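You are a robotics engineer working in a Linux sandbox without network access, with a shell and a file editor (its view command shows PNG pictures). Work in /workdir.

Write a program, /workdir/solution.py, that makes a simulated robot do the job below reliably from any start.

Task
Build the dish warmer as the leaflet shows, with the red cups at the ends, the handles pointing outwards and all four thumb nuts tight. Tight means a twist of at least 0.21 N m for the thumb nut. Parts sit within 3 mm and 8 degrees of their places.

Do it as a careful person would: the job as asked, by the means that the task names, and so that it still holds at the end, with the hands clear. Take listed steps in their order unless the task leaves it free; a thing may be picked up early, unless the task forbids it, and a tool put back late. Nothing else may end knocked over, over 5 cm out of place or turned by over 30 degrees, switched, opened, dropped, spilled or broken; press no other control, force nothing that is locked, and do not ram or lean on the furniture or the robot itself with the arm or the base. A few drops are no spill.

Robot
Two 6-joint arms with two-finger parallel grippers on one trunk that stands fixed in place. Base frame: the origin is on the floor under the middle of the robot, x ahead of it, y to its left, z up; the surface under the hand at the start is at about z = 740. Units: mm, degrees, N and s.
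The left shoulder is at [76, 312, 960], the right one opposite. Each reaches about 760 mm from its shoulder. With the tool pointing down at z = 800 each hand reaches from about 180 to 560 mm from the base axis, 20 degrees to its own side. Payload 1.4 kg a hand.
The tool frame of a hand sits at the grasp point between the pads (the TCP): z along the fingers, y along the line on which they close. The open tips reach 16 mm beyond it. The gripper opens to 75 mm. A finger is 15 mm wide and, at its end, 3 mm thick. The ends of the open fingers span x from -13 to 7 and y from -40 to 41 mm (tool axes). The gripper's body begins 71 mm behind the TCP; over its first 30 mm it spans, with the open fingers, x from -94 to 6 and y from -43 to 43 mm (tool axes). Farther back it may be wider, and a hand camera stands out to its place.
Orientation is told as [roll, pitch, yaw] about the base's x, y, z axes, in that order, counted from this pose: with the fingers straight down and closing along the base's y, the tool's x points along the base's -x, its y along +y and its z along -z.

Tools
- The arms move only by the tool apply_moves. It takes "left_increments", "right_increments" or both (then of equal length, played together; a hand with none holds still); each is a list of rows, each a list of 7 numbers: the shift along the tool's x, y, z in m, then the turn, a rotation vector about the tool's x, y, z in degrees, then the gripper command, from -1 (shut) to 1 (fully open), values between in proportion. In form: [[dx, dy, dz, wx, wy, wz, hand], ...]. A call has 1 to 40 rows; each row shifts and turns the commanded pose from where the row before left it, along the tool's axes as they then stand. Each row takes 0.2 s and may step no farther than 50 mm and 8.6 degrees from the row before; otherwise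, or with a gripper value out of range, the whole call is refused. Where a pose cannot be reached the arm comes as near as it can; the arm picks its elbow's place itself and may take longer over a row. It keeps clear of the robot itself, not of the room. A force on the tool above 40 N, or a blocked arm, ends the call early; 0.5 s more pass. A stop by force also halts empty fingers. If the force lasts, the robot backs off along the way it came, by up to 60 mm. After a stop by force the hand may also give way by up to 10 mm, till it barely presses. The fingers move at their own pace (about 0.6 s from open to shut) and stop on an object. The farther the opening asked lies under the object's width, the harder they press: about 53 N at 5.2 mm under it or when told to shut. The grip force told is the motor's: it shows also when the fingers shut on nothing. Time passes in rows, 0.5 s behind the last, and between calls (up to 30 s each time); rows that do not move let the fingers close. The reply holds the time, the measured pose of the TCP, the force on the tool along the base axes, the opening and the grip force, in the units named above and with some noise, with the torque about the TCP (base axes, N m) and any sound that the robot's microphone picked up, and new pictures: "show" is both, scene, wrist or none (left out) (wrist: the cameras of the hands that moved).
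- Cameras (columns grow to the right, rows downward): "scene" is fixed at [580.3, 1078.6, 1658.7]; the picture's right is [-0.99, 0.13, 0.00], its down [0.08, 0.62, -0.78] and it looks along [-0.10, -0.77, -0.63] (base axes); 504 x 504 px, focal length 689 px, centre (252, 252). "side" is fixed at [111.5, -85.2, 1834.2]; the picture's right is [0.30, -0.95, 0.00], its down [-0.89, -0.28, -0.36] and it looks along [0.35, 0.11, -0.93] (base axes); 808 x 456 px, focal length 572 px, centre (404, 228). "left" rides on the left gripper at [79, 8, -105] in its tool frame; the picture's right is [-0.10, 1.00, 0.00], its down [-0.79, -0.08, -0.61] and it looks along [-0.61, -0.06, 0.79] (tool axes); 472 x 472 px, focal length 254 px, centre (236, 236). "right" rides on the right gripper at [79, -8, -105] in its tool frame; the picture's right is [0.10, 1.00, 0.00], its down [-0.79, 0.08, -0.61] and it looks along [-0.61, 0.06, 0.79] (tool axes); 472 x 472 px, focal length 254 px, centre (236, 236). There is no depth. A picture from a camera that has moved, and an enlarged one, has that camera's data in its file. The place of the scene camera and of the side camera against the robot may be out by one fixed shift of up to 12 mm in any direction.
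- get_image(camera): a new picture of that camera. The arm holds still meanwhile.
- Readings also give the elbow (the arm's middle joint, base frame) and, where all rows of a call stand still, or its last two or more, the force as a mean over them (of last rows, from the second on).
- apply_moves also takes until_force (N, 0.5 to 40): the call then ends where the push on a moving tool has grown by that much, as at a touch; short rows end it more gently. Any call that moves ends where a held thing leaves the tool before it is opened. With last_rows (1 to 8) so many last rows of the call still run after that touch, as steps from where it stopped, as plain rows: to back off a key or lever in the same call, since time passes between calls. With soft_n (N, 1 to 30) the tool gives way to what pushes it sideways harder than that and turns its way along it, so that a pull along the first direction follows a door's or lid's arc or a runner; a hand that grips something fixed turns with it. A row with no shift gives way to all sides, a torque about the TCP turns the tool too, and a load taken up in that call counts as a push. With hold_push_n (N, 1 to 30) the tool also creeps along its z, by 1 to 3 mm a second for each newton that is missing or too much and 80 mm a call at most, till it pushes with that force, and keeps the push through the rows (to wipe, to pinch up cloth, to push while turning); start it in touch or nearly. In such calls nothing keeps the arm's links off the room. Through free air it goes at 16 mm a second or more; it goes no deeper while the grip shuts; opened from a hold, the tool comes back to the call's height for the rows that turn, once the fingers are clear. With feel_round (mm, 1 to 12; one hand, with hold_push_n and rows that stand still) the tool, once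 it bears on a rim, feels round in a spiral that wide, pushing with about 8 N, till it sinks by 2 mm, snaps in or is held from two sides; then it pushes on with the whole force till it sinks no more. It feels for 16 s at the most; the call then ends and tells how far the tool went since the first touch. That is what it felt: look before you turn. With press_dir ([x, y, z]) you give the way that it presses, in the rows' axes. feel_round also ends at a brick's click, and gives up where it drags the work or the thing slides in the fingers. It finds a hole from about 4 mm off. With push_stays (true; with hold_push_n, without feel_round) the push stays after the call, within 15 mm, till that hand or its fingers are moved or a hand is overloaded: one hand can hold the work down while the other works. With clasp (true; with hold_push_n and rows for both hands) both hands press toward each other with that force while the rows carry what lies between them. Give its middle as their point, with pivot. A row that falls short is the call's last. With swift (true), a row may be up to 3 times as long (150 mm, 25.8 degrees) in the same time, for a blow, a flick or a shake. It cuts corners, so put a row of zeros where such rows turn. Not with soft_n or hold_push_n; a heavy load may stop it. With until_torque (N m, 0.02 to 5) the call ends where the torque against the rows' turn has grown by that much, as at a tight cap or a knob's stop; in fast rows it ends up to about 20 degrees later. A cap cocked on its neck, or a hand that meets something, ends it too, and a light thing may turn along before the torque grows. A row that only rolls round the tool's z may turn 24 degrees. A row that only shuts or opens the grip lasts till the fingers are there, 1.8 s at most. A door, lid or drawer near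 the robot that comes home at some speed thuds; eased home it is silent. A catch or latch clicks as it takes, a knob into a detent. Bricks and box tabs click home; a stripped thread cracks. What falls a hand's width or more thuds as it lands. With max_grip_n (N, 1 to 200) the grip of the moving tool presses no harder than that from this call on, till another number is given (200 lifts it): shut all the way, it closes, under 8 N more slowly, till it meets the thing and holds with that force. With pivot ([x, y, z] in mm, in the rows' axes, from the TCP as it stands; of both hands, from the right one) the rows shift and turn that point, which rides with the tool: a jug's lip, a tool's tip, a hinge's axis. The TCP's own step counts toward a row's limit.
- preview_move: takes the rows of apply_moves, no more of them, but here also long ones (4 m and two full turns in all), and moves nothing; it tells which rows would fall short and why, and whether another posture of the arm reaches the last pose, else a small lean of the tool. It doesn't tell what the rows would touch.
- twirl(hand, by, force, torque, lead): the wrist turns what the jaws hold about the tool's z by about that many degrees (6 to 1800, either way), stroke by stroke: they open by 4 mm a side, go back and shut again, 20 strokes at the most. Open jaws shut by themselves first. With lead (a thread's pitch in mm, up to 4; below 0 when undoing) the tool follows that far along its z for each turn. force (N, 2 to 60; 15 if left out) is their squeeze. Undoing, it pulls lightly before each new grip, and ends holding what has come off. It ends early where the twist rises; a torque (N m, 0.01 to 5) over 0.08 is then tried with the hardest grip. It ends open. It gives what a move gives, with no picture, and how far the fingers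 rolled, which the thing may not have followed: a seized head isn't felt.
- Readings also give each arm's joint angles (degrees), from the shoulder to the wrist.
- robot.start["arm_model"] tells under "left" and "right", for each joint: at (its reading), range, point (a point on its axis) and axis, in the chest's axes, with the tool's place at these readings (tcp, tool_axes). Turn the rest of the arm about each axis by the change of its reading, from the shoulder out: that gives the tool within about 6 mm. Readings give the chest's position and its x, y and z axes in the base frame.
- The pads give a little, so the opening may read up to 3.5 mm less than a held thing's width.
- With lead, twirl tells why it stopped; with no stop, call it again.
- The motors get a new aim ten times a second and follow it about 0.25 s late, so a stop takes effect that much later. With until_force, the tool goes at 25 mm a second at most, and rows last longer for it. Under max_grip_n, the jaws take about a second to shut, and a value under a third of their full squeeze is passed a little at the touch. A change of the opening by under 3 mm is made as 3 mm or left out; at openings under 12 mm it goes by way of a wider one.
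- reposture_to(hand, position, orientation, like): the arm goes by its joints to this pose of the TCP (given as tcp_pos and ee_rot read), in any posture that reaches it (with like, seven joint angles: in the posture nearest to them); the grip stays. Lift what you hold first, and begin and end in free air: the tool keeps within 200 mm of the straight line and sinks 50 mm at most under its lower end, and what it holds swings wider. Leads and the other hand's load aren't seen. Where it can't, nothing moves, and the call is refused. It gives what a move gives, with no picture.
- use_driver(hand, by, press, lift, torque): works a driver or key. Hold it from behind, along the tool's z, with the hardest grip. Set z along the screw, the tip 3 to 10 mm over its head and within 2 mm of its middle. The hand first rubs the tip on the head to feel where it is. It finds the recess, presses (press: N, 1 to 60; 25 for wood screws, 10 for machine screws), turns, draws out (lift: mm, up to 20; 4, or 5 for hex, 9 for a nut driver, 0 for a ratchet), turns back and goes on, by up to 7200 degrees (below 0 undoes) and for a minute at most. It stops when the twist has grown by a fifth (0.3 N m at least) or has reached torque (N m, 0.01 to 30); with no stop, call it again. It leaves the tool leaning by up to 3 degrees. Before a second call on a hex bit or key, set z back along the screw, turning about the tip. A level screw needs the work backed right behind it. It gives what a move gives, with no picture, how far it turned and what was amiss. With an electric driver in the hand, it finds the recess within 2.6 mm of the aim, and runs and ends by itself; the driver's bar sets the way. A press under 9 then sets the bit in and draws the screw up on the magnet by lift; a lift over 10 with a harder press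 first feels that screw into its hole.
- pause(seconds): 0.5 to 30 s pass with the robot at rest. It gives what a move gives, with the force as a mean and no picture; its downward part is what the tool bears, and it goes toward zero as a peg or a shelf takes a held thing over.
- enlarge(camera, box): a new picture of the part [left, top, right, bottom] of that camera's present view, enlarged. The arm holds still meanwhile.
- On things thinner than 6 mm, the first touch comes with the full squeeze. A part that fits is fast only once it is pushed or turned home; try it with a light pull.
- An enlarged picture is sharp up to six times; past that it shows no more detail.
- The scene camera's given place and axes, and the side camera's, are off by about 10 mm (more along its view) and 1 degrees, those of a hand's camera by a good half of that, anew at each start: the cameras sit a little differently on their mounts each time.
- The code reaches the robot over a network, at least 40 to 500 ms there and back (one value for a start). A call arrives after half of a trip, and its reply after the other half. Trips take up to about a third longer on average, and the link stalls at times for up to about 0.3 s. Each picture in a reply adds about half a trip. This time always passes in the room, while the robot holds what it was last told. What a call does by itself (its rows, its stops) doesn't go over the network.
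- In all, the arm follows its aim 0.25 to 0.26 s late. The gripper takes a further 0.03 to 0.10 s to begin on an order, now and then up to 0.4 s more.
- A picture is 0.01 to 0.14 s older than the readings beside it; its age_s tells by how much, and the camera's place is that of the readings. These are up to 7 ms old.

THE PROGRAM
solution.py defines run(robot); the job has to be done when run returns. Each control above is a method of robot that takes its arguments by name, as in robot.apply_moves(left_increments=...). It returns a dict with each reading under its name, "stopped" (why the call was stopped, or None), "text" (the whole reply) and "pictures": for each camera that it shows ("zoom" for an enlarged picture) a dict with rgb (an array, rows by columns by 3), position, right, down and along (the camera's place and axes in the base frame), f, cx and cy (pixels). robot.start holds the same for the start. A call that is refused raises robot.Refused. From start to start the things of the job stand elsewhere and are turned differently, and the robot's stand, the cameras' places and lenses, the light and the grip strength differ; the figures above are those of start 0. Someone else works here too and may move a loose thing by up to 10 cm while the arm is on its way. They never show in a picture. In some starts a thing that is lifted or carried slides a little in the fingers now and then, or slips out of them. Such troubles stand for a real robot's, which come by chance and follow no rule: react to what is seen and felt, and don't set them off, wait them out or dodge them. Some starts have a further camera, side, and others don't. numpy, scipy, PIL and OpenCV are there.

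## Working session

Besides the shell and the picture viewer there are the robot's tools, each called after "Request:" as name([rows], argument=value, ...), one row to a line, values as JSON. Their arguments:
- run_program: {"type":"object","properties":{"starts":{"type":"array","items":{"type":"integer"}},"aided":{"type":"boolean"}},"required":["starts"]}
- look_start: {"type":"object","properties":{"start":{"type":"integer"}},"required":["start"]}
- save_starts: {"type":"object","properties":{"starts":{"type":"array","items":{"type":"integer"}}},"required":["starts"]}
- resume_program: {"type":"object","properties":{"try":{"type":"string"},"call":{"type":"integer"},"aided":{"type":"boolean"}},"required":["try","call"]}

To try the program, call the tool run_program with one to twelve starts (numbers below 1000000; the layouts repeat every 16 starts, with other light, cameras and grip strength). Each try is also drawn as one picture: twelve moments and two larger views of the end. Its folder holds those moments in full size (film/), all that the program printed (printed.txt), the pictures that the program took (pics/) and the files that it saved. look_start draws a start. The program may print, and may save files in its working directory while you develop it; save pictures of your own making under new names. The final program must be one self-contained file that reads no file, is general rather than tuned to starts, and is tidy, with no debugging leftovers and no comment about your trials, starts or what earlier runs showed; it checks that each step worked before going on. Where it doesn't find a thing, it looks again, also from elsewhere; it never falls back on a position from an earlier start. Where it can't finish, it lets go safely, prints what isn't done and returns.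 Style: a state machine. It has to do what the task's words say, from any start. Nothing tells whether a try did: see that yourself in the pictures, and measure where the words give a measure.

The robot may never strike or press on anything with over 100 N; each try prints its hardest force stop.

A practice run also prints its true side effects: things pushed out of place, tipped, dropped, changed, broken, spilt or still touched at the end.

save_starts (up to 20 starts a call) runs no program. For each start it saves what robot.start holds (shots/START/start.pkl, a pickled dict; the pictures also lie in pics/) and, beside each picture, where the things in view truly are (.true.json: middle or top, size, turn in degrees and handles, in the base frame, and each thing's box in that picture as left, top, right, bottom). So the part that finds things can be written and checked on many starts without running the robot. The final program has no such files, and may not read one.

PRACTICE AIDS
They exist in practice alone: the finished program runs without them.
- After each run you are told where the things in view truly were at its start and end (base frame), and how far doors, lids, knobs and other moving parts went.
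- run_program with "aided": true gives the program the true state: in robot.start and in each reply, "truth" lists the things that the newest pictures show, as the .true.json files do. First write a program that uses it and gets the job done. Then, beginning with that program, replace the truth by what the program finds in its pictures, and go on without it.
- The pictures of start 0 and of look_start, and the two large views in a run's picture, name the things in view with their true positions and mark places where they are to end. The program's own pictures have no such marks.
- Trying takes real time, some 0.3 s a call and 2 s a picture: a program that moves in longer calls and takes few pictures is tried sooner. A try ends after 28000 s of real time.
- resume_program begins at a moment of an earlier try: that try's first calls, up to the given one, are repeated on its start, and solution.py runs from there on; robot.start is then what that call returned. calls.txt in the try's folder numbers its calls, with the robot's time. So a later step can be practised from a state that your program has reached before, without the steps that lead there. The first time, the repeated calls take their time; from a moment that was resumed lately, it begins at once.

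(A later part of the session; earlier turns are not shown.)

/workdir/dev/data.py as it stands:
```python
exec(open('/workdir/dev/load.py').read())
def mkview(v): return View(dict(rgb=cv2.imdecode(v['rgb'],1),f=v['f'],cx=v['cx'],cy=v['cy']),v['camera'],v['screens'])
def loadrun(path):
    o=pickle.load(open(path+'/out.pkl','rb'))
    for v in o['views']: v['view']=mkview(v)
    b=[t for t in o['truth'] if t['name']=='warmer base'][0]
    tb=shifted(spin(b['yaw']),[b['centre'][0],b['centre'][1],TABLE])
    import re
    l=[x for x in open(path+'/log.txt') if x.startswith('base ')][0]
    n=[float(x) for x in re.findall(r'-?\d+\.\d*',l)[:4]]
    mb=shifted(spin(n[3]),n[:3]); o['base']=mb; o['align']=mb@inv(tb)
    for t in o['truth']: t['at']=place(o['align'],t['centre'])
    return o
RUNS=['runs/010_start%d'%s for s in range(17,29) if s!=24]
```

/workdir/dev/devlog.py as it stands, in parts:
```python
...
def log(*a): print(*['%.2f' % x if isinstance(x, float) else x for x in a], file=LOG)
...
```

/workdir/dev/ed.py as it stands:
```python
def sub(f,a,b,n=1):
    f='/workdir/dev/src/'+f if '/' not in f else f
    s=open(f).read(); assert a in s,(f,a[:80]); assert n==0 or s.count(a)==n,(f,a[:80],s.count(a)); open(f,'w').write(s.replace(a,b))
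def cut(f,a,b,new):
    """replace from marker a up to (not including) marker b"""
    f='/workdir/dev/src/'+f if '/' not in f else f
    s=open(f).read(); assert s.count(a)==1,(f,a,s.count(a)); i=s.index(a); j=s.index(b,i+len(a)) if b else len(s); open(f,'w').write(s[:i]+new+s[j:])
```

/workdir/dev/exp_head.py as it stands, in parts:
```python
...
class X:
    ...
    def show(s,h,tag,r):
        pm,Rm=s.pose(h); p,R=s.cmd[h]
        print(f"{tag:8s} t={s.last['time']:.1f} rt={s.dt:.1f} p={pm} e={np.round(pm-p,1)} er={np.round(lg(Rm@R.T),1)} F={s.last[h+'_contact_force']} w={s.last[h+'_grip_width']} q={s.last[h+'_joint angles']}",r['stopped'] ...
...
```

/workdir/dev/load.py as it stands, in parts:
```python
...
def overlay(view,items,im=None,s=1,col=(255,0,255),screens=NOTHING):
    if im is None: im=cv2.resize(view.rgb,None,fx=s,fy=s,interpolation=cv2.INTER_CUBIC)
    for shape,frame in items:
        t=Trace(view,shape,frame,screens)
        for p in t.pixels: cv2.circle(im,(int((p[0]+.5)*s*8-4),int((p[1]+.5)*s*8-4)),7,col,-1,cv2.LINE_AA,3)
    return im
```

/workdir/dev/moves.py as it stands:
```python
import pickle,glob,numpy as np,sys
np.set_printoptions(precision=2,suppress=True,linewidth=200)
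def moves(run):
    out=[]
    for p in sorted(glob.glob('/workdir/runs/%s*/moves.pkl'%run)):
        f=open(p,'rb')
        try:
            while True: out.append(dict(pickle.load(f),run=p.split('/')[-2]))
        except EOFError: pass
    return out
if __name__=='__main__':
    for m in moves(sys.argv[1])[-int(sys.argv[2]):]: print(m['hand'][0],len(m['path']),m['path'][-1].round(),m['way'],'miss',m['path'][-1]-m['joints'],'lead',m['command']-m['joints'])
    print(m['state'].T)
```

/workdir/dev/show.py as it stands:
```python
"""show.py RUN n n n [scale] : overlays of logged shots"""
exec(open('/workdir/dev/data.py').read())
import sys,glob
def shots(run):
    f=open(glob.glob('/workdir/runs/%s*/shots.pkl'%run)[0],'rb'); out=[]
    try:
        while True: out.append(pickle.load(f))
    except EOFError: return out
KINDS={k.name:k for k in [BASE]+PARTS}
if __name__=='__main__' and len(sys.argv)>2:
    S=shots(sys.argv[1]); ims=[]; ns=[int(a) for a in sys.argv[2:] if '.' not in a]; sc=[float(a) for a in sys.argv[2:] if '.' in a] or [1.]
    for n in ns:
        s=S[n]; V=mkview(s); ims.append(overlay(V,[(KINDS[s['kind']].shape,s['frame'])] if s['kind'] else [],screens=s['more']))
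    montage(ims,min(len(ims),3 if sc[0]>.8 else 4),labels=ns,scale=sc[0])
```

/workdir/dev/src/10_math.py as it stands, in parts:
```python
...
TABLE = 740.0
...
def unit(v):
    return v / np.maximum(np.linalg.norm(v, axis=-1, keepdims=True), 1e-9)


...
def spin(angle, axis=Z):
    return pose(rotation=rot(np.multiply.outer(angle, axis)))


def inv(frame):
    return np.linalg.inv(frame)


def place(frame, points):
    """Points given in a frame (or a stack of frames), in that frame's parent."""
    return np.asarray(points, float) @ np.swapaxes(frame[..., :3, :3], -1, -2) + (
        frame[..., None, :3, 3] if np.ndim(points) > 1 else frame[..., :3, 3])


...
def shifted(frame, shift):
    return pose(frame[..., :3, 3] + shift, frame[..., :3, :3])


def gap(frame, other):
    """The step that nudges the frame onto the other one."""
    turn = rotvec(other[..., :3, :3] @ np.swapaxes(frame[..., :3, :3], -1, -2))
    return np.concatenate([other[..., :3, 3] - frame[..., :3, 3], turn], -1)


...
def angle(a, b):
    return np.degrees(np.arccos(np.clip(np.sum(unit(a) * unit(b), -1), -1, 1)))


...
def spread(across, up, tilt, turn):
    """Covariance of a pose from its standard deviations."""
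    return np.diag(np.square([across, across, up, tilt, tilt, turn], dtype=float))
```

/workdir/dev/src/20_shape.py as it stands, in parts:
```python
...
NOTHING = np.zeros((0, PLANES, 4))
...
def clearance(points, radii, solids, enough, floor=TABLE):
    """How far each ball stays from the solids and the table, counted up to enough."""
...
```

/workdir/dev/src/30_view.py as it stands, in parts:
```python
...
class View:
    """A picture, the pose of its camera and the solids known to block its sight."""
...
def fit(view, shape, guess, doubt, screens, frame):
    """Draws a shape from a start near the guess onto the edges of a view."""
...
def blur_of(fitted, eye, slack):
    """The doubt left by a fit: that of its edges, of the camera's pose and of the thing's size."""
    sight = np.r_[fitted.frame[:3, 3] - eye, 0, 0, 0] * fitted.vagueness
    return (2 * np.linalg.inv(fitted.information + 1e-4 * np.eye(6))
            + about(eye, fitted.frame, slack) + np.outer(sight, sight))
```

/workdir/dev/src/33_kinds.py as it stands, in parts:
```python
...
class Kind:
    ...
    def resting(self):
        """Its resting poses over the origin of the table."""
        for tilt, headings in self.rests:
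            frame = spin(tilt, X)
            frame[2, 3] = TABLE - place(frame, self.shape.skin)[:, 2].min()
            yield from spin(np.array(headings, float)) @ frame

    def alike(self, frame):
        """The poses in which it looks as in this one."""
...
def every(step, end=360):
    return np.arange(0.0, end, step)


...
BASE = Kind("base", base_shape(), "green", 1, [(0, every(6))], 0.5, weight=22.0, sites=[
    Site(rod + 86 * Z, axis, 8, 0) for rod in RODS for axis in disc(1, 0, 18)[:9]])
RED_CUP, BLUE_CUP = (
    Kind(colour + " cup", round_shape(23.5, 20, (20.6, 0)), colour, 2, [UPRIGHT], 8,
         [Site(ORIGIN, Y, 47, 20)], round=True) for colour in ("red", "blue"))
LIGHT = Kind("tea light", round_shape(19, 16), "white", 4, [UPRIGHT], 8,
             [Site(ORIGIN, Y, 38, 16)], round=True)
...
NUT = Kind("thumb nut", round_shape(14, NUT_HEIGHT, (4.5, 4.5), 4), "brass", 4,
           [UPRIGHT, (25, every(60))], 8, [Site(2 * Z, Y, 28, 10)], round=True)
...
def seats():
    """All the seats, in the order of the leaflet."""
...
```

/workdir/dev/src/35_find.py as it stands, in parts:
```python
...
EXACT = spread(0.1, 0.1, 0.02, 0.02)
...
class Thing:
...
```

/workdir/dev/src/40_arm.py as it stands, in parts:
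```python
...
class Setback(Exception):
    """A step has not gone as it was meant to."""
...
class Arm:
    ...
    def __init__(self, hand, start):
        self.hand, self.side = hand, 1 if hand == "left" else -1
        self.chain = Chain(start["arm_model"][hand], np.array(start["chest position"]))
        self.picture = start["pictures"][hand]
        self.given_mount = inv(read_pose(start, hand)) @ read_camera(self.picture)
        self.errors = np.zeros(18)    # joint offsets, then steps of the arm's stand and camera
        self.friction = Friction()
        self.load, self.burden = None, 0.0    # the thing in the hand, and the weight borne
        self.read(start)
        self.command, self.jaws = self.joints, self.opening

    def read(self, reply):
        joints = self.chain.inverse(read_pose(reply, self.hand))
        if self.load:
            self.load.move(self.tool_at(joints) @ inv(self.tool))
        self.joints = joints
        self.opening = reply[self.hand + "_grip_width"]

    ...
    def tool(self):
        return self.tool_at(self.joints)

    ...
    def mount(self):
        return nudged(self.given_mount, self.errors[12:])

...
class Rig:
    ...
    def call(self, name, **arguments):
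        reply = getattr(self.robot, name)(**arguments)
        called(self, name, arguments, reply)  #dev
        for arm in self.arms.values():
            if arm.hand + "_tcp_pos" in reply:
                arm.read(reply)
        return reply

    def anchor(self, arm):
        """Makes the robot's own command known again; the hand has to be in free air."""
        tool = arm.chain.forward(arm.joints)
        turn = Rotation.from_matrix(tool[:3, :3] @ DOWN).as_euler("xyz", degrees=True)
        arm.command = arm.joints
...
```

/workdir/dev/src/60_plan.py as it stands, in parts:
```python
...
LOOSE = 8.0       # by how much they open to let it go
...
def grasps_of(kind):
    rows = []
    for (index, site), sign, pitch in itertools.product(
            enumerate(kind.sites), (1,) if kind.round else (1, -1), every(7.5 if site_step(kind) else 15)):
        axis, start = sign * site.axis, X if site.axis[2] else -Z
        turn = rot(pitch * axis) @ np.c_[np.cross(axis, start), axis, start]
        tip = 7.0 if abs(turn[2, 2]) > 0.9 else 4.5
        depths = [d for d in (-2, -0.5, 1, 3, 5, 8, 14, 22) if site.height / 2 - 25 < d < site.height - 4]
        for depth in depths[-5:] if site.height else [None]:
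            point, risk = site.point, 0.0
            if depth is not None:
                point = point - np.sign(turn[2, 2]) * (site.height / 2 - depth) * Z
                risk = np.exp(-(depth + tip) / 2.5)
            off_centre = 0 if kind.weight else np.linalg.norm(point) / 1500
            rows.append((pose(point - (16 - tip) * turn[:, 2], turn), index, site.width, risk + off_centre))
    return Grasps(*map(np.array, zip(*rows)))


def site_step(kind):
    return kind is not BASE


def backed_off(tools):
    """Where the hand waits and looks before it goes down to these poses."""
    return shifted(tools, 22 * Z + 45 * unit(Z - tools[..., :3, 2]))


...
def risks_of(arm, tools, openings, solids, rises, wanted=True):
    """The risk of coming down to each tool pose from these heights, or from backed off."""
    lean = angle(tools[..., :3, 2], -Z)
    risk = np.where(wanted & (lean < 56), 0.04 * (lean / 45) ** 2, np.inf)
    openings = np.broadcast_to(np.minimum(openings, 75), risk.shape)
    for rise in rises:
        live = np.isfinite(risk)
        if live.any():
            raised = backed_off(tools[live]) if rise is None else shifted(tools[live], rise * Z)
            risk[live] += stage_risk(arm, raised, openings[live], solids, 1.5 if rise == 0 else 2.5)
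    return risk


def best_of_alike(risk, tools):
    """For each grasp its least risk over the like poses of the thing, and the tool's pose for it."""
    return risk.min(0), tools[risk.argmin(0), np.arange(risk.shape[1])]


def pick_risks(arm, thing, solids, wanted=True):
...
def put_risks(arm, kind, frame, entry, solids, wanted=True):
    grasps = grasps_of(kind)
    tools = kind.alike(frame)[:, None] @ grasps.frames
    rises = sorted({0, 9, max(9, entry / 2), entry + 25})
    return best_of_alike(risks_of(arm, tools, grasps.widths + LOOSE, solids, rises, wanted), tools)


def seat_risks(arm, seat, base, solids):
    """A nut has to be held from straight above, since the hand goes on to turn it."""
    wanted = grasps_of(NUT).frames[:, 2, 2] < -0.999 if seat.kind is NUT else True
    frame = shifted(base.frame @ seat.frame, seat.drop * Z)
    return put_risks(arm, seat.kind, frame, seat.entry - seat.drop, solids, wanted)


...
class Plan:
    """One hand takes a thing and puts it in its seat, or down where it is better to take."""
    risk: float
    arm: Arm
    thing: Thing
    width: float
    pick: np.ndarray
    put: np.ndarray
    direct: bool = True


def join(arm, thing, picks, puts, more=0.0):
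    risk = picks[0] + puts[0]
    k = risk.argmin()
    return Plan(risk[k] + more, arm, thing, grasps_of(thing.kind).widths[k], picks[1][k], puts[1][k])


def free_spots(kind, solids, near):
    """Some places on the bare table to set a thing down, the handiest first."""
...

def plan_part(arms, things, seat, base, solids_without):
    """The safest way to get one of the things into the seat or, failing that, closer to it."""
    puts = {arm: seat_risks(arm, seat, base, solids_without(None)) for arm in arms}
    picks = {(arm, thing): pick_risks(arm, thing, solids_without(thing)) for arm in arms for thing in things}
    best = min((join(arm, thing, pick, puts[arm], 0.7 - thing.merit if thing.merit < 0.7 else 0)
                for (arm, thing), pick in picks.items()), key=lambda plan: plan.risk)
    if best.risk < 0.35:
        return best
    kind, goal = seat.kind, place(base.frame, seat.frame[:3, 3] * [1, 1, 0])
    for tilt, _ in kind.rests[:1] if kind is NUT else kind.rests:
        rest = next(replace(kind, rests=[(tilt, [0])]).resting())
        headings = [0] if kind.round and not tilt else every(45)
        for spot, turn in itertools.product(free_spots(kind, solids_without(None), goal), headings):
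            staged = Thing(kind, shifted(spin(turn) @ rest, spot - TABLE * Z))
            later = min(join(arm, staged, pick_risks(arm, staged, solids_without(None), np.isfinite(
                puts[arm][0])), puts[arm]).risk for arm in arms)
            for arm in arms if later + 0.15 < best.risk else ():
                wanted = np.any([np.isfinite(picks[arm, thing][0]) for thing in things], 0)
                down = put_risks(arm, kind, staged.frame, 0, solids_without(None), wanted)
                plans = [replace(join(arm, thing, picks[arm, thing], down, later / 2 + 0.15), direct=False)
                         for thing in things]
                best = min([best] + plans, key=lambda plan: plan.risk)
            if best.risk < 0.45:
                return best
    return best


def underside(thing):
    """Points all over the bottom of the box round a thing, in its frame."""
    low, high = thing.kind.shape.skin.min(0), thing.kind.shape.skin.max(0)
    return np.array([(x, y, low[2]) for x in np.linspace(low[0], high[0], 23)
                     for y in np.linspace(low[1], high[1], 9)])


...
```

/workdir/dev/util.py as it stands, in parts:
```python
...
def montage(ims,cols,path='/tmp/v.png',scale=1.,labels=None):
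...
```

View /tmp/v.png

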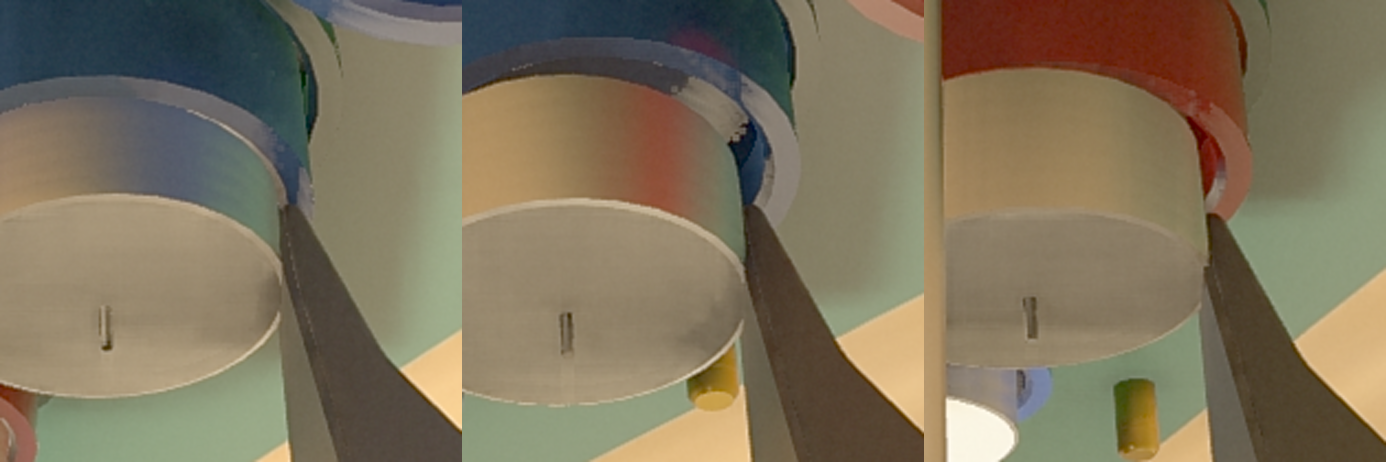

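```bash
cd /workdir && python3 - <<'EOF'
import sys; sys.argv=sys.argv[:1]
exec(open('/workdir/dev/show.py').read())
S=shots('019'); ims=[]
for n in (30,48,52):
    V=mkview(S[n]); B=S[n+1]['frame']; cup=B@seats()[3].frame
    V2=View(dict(rgb=(255*(V.rgb/255)**0.55).astype(np.uint8),f=V.f,cx=V.centre[0]+.5,cy=V.centre[1]+.5),V.camera,V.screens)
    im=overlay(V2,[(RED_CUP.shape,cup),(LIGHT.shape,S[n]['frame'])],s=2)
    ims.append(im[60:640,280:740])
    f=fit(V,LIGHT.shape,S[n]['frame'],spread(5,5,3,3),S[n]['more'],S[n]['frame']); sight=unit(f.frame[:3,3]-V.eye)
    print(n,gap(S[n]['frame'],f.frame),sight,np.sqrt(sight@blur_of(f,V.eye,EXACT)[:3,:3]@sight),place(inv(cup),f.frame[:3,3]),np.linalg.norm(f.frame[:3,3]-V.eye))
    f=fit(V,RED_CUP.shape,cup,spread(5,5,3,3),S[n+1]['more'][:0],cup); print('   cup',f.support,gap(cup,f.frame))
montage(ims,3)
EOF
```

```text
30 [-0.07  0.1   0.09 -0.05  0.19 -0.  ] [ 0.35 -0.8  -0.48] 0.989074334830471 [ 4.09 -2.45 38.89] 149.03787359473446
   cup 0.4129245773496915 [ 0.06  1.21  0.86 -0.72  0.51  0.  ]
48 [ 0.39 -0.59 -0.3  -0.19  0.26 -0.  ] [ 0.35 -0.8  -0.49] 7.290658942785107 [-0.94 -0.38 15.08] 150.19475954904615
   cup 0.33704631178451216 [ 0.98 -0.11 -0.01 -0.84 -0.12  0.  ]
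52 [ 0.15 -0.24 -0.1  -0.09  0.3   0.  ] [ 0.34 -0.8  -0.49] 7.129745596128108 [-0.32  0.32 15.17] 149.7292376364288
   cup 0.32201905360630223 [ 0.29  0.59  0.93 -1.15  0.75  0.01]
```

View /tmp/v.png

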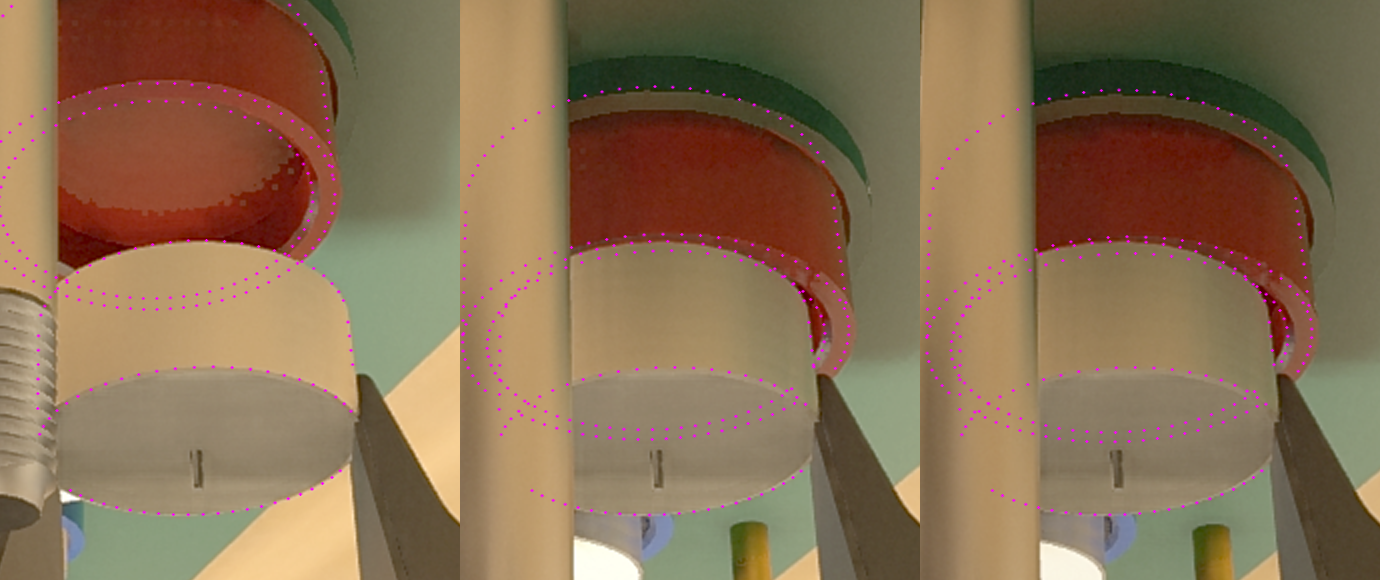

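```bash
cd /workdir && python3 - <<'EOF'
import sys,re; sys.argv=sys.argv[:1]
exec(open('/workdir/dev/show.py').read())
for run in ('015','016','017','019'):
    S=shots(run); L=open(glob.glob('runs/%s*/log.txt'%run)[0]).read().split('\n')
    for i,l in enumerate(L):
        if l.startswith('  checked'):
            n=int(L[i-1].split('#')[1]); s=S[n]; V=mkview(s); k=KINDS[s['kind']]; B=S[n-1]['frame']
            f=fit(V,k.shape,s['frame'],spread(8,8,3,3),s['more'],s['frame']); sight=unit(f.frame[:3,3]-V.eye)
            print(run,n,k.name,place(inv(B),f.frame[:3,3]),'sight',sight@B[:3,:3],'sd %.1f'%np.sqrt(sight@blur_of(f,V.eye,EXACT)[:3,:3]@sight),'d %.0f'%np.linalg.norm(f.frame[:3,3]-V.eye),'sup %.2f'%f.support)
        if l.startswith('== PICK'):
            m=[x for x in L[i:i+5] if 'track' in x]
            if not m: continue
            n=int(m[0].split('#')[1]); s=S[n]; V=mkview(s); k=KINDS[s['kind']]
            f=fit(V,k.shape,s['frame'],spread(8,8,3,3),NOTHING,s['frame']); sight=unit(f.frame[:3,3]-V.eye)
            print('     pick',k.name,f.frame[:3,3],sight,'sd %.1f'%np.sqrt(sight@blur_of(f,V.eye,EXACT)[:3,:3]@sight),'d %.0f'%np.linalg.norm(f.frame[:3,3]-V.eye))
EOF
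```

```text
     pick red cup [523.45 296.81 756.75] [ 0.01  0.38 -0.93] sd 0.6 d 210
015 14 red cup [-90.16  12.12  24.56] sight [ 0.18 -0.39 -0.9 ] sd 0.5 d 180 sup 0.89
     pick blue cup [522.93 226.89 757.12] [ 0.06  0.37 -0.93] sd 0.6 d 204
015 26 blue cup [-30.37  12.01  24.04] sight [ 0.22 -0.38 -0.9 ] sd 0.5 d 180 sup 0.84
     pick blue cup [524.19 436.89 757.22] [-0.15  0.35 -0.93] sd 0.6 d 204
016 13 blue cup [29.9  11.75 23.48] sight [-0.36  0.24 -0.9 ] sd 0.5 d 184 sup 0.90
     pick red cup [524.35 366.81 756.55] [-0.03 -0.41 -0.91] sd 0.6 d 210
016 23 red cup [90.17 11.97 23.96] sight [-0.4   0.17 -0.9 ] sd 0.5 d 185 sup 0.87
     pick tea light [598.87 294.73 754.95] [ 0.53 -0.14 -0.83] sd 0.8 d 209
     pick tea light [598.46 294.93 755.55] [ 0.53 -0.14 -0.83] sd 0.8 d 209
017 11 tea light [-90.08  11.87  34.93] sight [-0.45 -0.36 -0.82] sd 1.0 d 182 sup 0.96
     pick tea light [597.65 224.44 755.99] [ 0.63 -0.11 -0.77] sd 0.8 d 198
019 11 tea light [-28.82  10.68  33.95] sight [-0.57 -0.37 -0.73] sd 1.0 d 178 sup 0.97
     pick tea light [599.46 365.96 754.7 ] [ 0.64  0.02 -0.77] sd 0.8 d 205
019 27 tea light [30.11 11.8  33.73] sight [-0.49 -0.48 -0.73] sd 1.0 d 175 sup 0.97
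     pick tea light [600.93 436.3  754.52] [ 0.71  0.06 -0.7 ] sd 0.8 d 198
```

```bash
cd /workdir && python3 - <<'EOF'
import sys; sys.argv=sys.argv[:1]
exec(open('dev/moves.py').read())
M=moves('019')
for m in M[:44]:
    if m['free']: print('%2d'%len(m['path']),m['path'][-1][1:4].round(),'mv',(m['joints']-m['before'])[:5].round(1),m['way'][:5].astype(int),'lead',(m['command']-m['joints'])[:5],'miss',(m['path'][-1]-m['joints'])[:5].round(1))
EOF
```

```text
Traceback (most recent call last):
  File "<stdin>", line 2, in <module>
  File "<string>", line 12, in <module>
IndexError: list index out of range
```

```bash
cd /workdir && sed -i "s/^if __name__=='__main__':/if len(sys.argv)>2:/" dev/moves.py && python3 - <<'EOF'
import sys; sys.argv=sys.argv[:1]
exec(open('dev/moves.py').read())
M=moves('019')
for m in M[:30]:
    print('%2d'%len(m['path']),m['path'][-1][1:4].round(),'mv',(m['joints']-m['before'])[1:4].round(1),m['way'][:5].astype(int),'lead',(m['command']-m['joints'])[:5].round(1),'miss',(m['path'][-1]-m['joints'])[:5].round(1),'' if m['free'] else 'T')
EOF
```

```text
10 [54. 59. 47.] mv [ 6.1 -9.7 -3.9] [-1  1 -1 -1 -1] lead [ 0.3  0.5  0.3 -1.3 -0.6] miss [ 0.8 -0.6  1.  -0.6  0.2] 
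 5 [60. 61. 39.] mv [ 4.8  3.2 -8.4] [ 1  1  1 -1  1] lead [ 0.6  1.4  0.7 -0.8  0.9] miss [ 0.1  0.4 -0.2 -0.  -0.1] 
 3 [61. 62. 38.] mv [ 1.3 -0.1 -1.3] [ 1  1  1 -1  0] lead [ 0.5  1.1  1.3 -1.   0.1] miss [ 0.  -0.   0.5 -0.2  0. ] T
 1 [61. 62. 38.] mv [-0.1  0.2 -0.2] [ 0  0  1 -1  0] lead [ 0.1 -0.6  1.1 -0.8  0.1] miss [ 0.1  0.   0.3 -0.   0. ] T
 1 [61. 62. 38.] mv [-0.1  0.5 -0.1] [1 0 1 0 0] lead [ 0.4 -0.5  0.6 -0.2  0.2] miss [-0.   0.1 -0.2  0.   0.1] T
 6 [53. 60. 47.] mv [-7.1 -2.   8.9] [ 1 -1 -1  1  0] lead [ 0.5 -2.5 -0.4  0.5  0.2] miss [ 0.1 -0.1  0.2  0.1  0.1] 
10 [ 32. 101.  27.] mv [-21.5  41.7 -19.8] [ 1  1  1 -1 -1] lead [ 0.3  0.8  0.6 -0.7 -0.7] miss [-0.2 -0.4 -0.2  0.1  0. ] 
 3 [ 34. 104.  23.] mv [ 1.9  1.8 -4. ] [-1  1  1 -1 -1] lead [-0.4  0.9  1.2 -0.9 -0.7] miss [ 0.1 -0.3  0.4 -0.2  0. ] 
 1 [ 34. 103.  23.] mv [-0.1  0.  -0.1] [-1  0 -1  1 -1] lead [-0.3 -0.6 -0.7  0.8 -0.7] miss [ 0.1  0.1 -0.1  0.5  0.1] 
 4 [ 35. 104.  21.] mv [ 1.6  0.2 -1.4] [ 1  1  1 -1  0] lead [ 0.3  0.9  1.2 -0.8  0. ] miss [-0.2 -0.2  0.2  0.  -0.1] T
 4 [ 31. 100.  29.] mv [-5.2 -2.8  7.5] [ 0 -1 -1  1  0] lead [ 0.3 -1.7 -1.1  0.8  0.2] miss [ 0.2  0.7 -0.3  0.1  0.1] 
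12 [54. 59. 47.] mv [ 22.7 -40.5  18.2] [-1  1 -1  1  1] lead [ 0.2  2.1 -2.1  1.   0.6] miss [ 0.5  1.1 -1.3  0.3 -0.4] 
 5 [60. 60. 39.] mv [ 8.1 -0.9 -6.9] [ 1  1  1 -1 -1] lead [ 0.4  0.7  1.9 -1.5 -0.8] miss [-0.1 -0.4  0.9 -0.7 -0.1] 
 2 [61. 61. 38.] mv [ 0.4  1.3 -2.3] [-1  1  1 -1  0] lead [-0.2  1.   1.6 -1.   0. ] miss [ 0.2  0.1  0.2  0.1 -0.1] T
 1 [61. 61. 38.] mv [ 0.2 -0.1  0.7] [ 1  1  1  1 -1] lead [ 0.3  0.8  1.7  0.2 -0.8] miss [-0.1 -0.1  0.3 -0.6 -0. ] T
 6 [54. 59. 47.] mv [-7.  -2.2  8.7] [ 0 -1 -1  1  0] lead [ 0.1 -2.4 -0.4  1.   0. ] miss [ 0.  -0.2  0.5  0.2 -0.1] 
11 [ 23. 114.  22.] mv [-31.2  56.3 -24.4] [ 1  1  1 -1  1] lead [ 0.2  0.9  1.1 -1.5  0.6] miss [-0.2 -0.1 -0.3 -0.3 -0.3] 
 3 [ 26. 116.  18.] mv [ 3.3  1.6 -5. ] [-1  1  1 -1 -1] lead [-0.5  0.7  1.3 -1.2 -0.6] miss [-0.1 -0.3 -0.1 -0.   0.1] 
 1 [ 26. 116.  18.] mv [-0.4 -0.2 -0.2] [-1 -1 -1  0 -1] lead [-0.4 -1.9 -0.7  0.1 -0.6] miss [ 0.   0.3 -0.   0.3  0.1] 
 5 [ 28. 117.  15.] mv [ 1.   0.7 -0.9] [ 0  1  1 -1  1] lead [ 0.   1.6  1.4 -2.3  0.7] miss [ 0.   0.8  0.  -1.2 -0.2] T
10 [ 28. 117.  15.] mv [-0.2  0.2 -0.5] [ 1 -1  1 -1  1] lead [ 0.2 -1.   1.2 -1.8  0.8] miss [-0.2  1.  -0.1 -0.7 -0.1] T
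 1 [ 26. 116.  18.] mv [-0.6 -1.3  2.2] [-1 -1 -1  1 -1] lead [-0.2 -1.8 -0.5  0.5 -0.7] miss [ 0.2  0.2  0.3 -0.3 -0. ] 
 5 [ 28. 116.  16.] mv [ 1.6  0.9 -2.9] [ 0  1  1 -1 -1] lead [ 0.   0.9  1.3 -0.9 -0.6] miss [-0.   0.1 -0.1  0.3  0. ] T
 4 [ 23. 113.  24.] mv [-5.7 -2.9  8.4] [ 0 -1 -1  1  0] lead [ 0.1 -1.5 -0.8  0.6  0.2] miss [ 0.   0.4 -0.2  0.   0.1] 
13 [49. 70. 33.] mv [ 26.6 -43.5   9.9] [-1  1 -1  1 -1] lead [-0.   0.9 -0.5  0.5 -0.7] miss [ 0.3  0.1  0.2 -0.1 -0.1] 
 5 [56. 71. 26.] mv [ 6.8  0.3 -7.4] [ 1  1  1 -1  0] lead [ 0.5  1.2  1.5 -1.3  0.1] miss [ 0.   0.4  0.2 -0.2 -0. ] 
 3 [57. 71. 24.] mv [ 1.2  1.1 -1.6] [ 0  1  1 -1  0] lead [ 0.2  1.2  0.9 -1.3  0.1] miss [ 0.1  0.2 -0.5 -0.  -0. ] T
 1 [57. 71. 24.] mv [ 0.3 -1.4  0.2] [ 1  1 -1  0  0] lead [ 0.4  1.   0.2 -0.5  0.1] miss [-0.  -0.   0.9 -0.2 -0. ] T
 1 [57. 71. 24.] mv [-0.2  0.9 -0.5] [ 0  0  1 -1  0] lead [ 0.1 -0.3  1.4 -1.   0.1] miss [ 0.   0.2 -0.   0.3 -0. ] T
 6 [48. 72. 32.] mv [-8.2  0.6  8.3] [-1 -1  1  1  0] lead [-0.2 -2.3  1.2  0.6  0.1] miss [ 0.1 -0.5 -0.2 -0.1 -0.1] 
```

```bash
cd /workdir && python3 - <<'EOF'
exec(open('dev/ed.py').read())
# --- planner: shun failed poses, keep the camera's line of sight free
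sub('60_plan.py','''    openings = np.broadcast_to(np.minimum(openings, 75), risk.shape)
''','''    for mishap in arm.mishaps:
        near = np.linalg.norm(tools[..., :3, 3] - mishap[:3, 3], axis=-1) < 30
        risk += 0.2 * near * np.exp(2 * (np.sum(tools[..., :3, :3] * mishap[:3, :3], (-1, -2)) - 3))
    openings = np.broadcast_to(np.minimum(openings, 75), risk.shape)
''')
sub('60_plan.py','''    return best_of_alike(risks_of(arm, tools, grasps.widths + LOOSE, solids, rises, wanted), tools)
''','''    risk = risks_of(arm, tools, grasps.widths + LOOSE, solids, rises, wanted)
    live = np.isfinite(risk)
    if live.any():
        risk[live] += sight_risk(arm, shifted(tools[live], entry * Z), solids)
    return best_of_alike(risk, tools)
''')
sub('60_plan.py','''def best_of_alike(''','''def sight_risk(arm, tools, solids):
    """The risk that something hides the held thing from the hand's camera."""
    share = np.linspace(0.15, 0.75, 6)
    line = arm.mount[:3, 3] + np.outer(share, 12 * Z - arm.mount[:3, 3])
    room = clearance(place(tools, line), 24 * share, solids, 0).min(-1)
    return 0.08 * np.minimum(-room / 6, 1)


def best_of_alike(''')
cut('60_plan.py','def site_step','def backed_off','')
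sub('60_plan.py','''    for (index, site), sign, pitch in itertools.product(
            enumerate(kind.sites), (1,) if kind.round else (1, -1), every(7.5 if site_step(kind) else 15)):
''','''    signs, pitches = (1,) if kind.round else (1, -1), every(15 if kind is BASE else 7.5)
    for (index, site), sign, pitch in itertools.product(enumerate(kind.sites), signs, pitches):
''')
sub('60_plan.py','''def underside(thing):''','''def plan_down(arm, solids):
    """The safest way to set down what the hand holds, as it holds it."""
    kind, grasp = arm.load.kind, inv(arm.load.frame) @ arm.tool
    frames = np.concatenate([kind.alike(frame) for frame in stagings(kind, solids, arm.tool[:3, 3])])
    risk = risks_of(arm, frames @ grasp, arm.opening + LOOSE, solids, (3, 25))
    best = (risk + angle(frames[:, :3, 2], Z) / 1000).argmin()
    return Plan(risk[best], arm, arm.load, arm.opening, arm.tool, frames[best] @ grasp, frames[best])


def underside(thing):''')
cut('60_plan.py','def plan_part','def plan_down','''def stagings(kind, solids, near):
    """Poses in which a thing may be set down on the table."""
    spots = free_spots(kind, solids, near)
    for tilt, _ in kind.rests[:1] if kind is NUT else kind.rests:
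        rest = next(replace(kind, rests=[(tilt, [0])]).resting())
        for spot, turn in itertools.product(spots, [0] if kind.round and not tilt else every(45)):
            yield shifted(spin(turn) @ rest, spot - TABLE * Z)


def plan_part(arms, things, seat, base, solids_without):
    """The safest way to get one of the things into the seat or, failing that, closer to it."""
    solids = solids_without(None)
    puts = {arm: seat_risks(arm, seat, base, solids) for arm in arms}
    picks = {(arm, thing): pick_risks(arm, thing, solids_without(thing))
             for arm in arms for thing in things}
    best = min((join(arm, thing, pick, puts[arm], max(0, 0.7 - thing.merit))
                for (arm, thing), pick in picks.items()), key=lambda plan: plan.risk)
    if best.risk < 0.35:
        return best
    for frame in stagings(seat.kind, solids, place(base.frame, seat.frame[:3, 3] * [1, 1, 0])):
        staged = Thing(seat.kind, frame)
        later = min(join(arm, staged, pick_risks(arm, staged, solids, np.isfinite(puts[arm][0])),
                         puts[arm]).risk for arm in arms)
        for arm in arms if later + 0.15 < best.risk else ():
            wanted = np.any([np.isfinite(picks[arm, thing][0]) for thing in things], 0)
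            down = put_risks(arm, seat.kind, frame, 0, solids, wanted)
            plans = [replace(join(arm, thing, picks[arm, thing], down, later / 2 + 0.15), rest=frame)
                     for thing in things]
            best = min([best] + plans, key=lambda plan: plan.risk)
        if best.risk < 0.45:
            break
    return best


''')
sub('60_plan.py',"    direct: bool = True\n","    rest: np.ndarray = None    # where the thing is set down, if it does not go to its seat\n")
sub('40_arm.py',"""        self.read(start)
""","""        self.mishaps = []                     # poses of the tool at which something has failed
        self.read(start)
""")
sub('40_arm.py',"""                arm.read(reply)
        return reply
""","""                arm.read(reply)
        for arm in self.arms.values():
            if arm.load and arm.opening < 4:
                arm.command = arm.joints
                raise Setback(f"the {arm.load.kind.name} has slipped out of the hand")
        return reply
""")
EOF
grep -n "direct" dev/src/*.py | cut -c1-120
```

```text
dev/src/10_math.py:87:    """The shortest rotation vector that turns direction a onto direction b."""
dev/src/30_view.py:67:        """The direction of the sharp edges near each pixel, as a doubled angle."""
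dev/src/70_job.py:193:        log('  plan', seat.kind.name, self.plan.arm.hand, self.plan.risk, 'direct' if self.plan.di
dev/src/70_job.py:266:        return State.FIT if plan.direct else State.SET_DOWN
```

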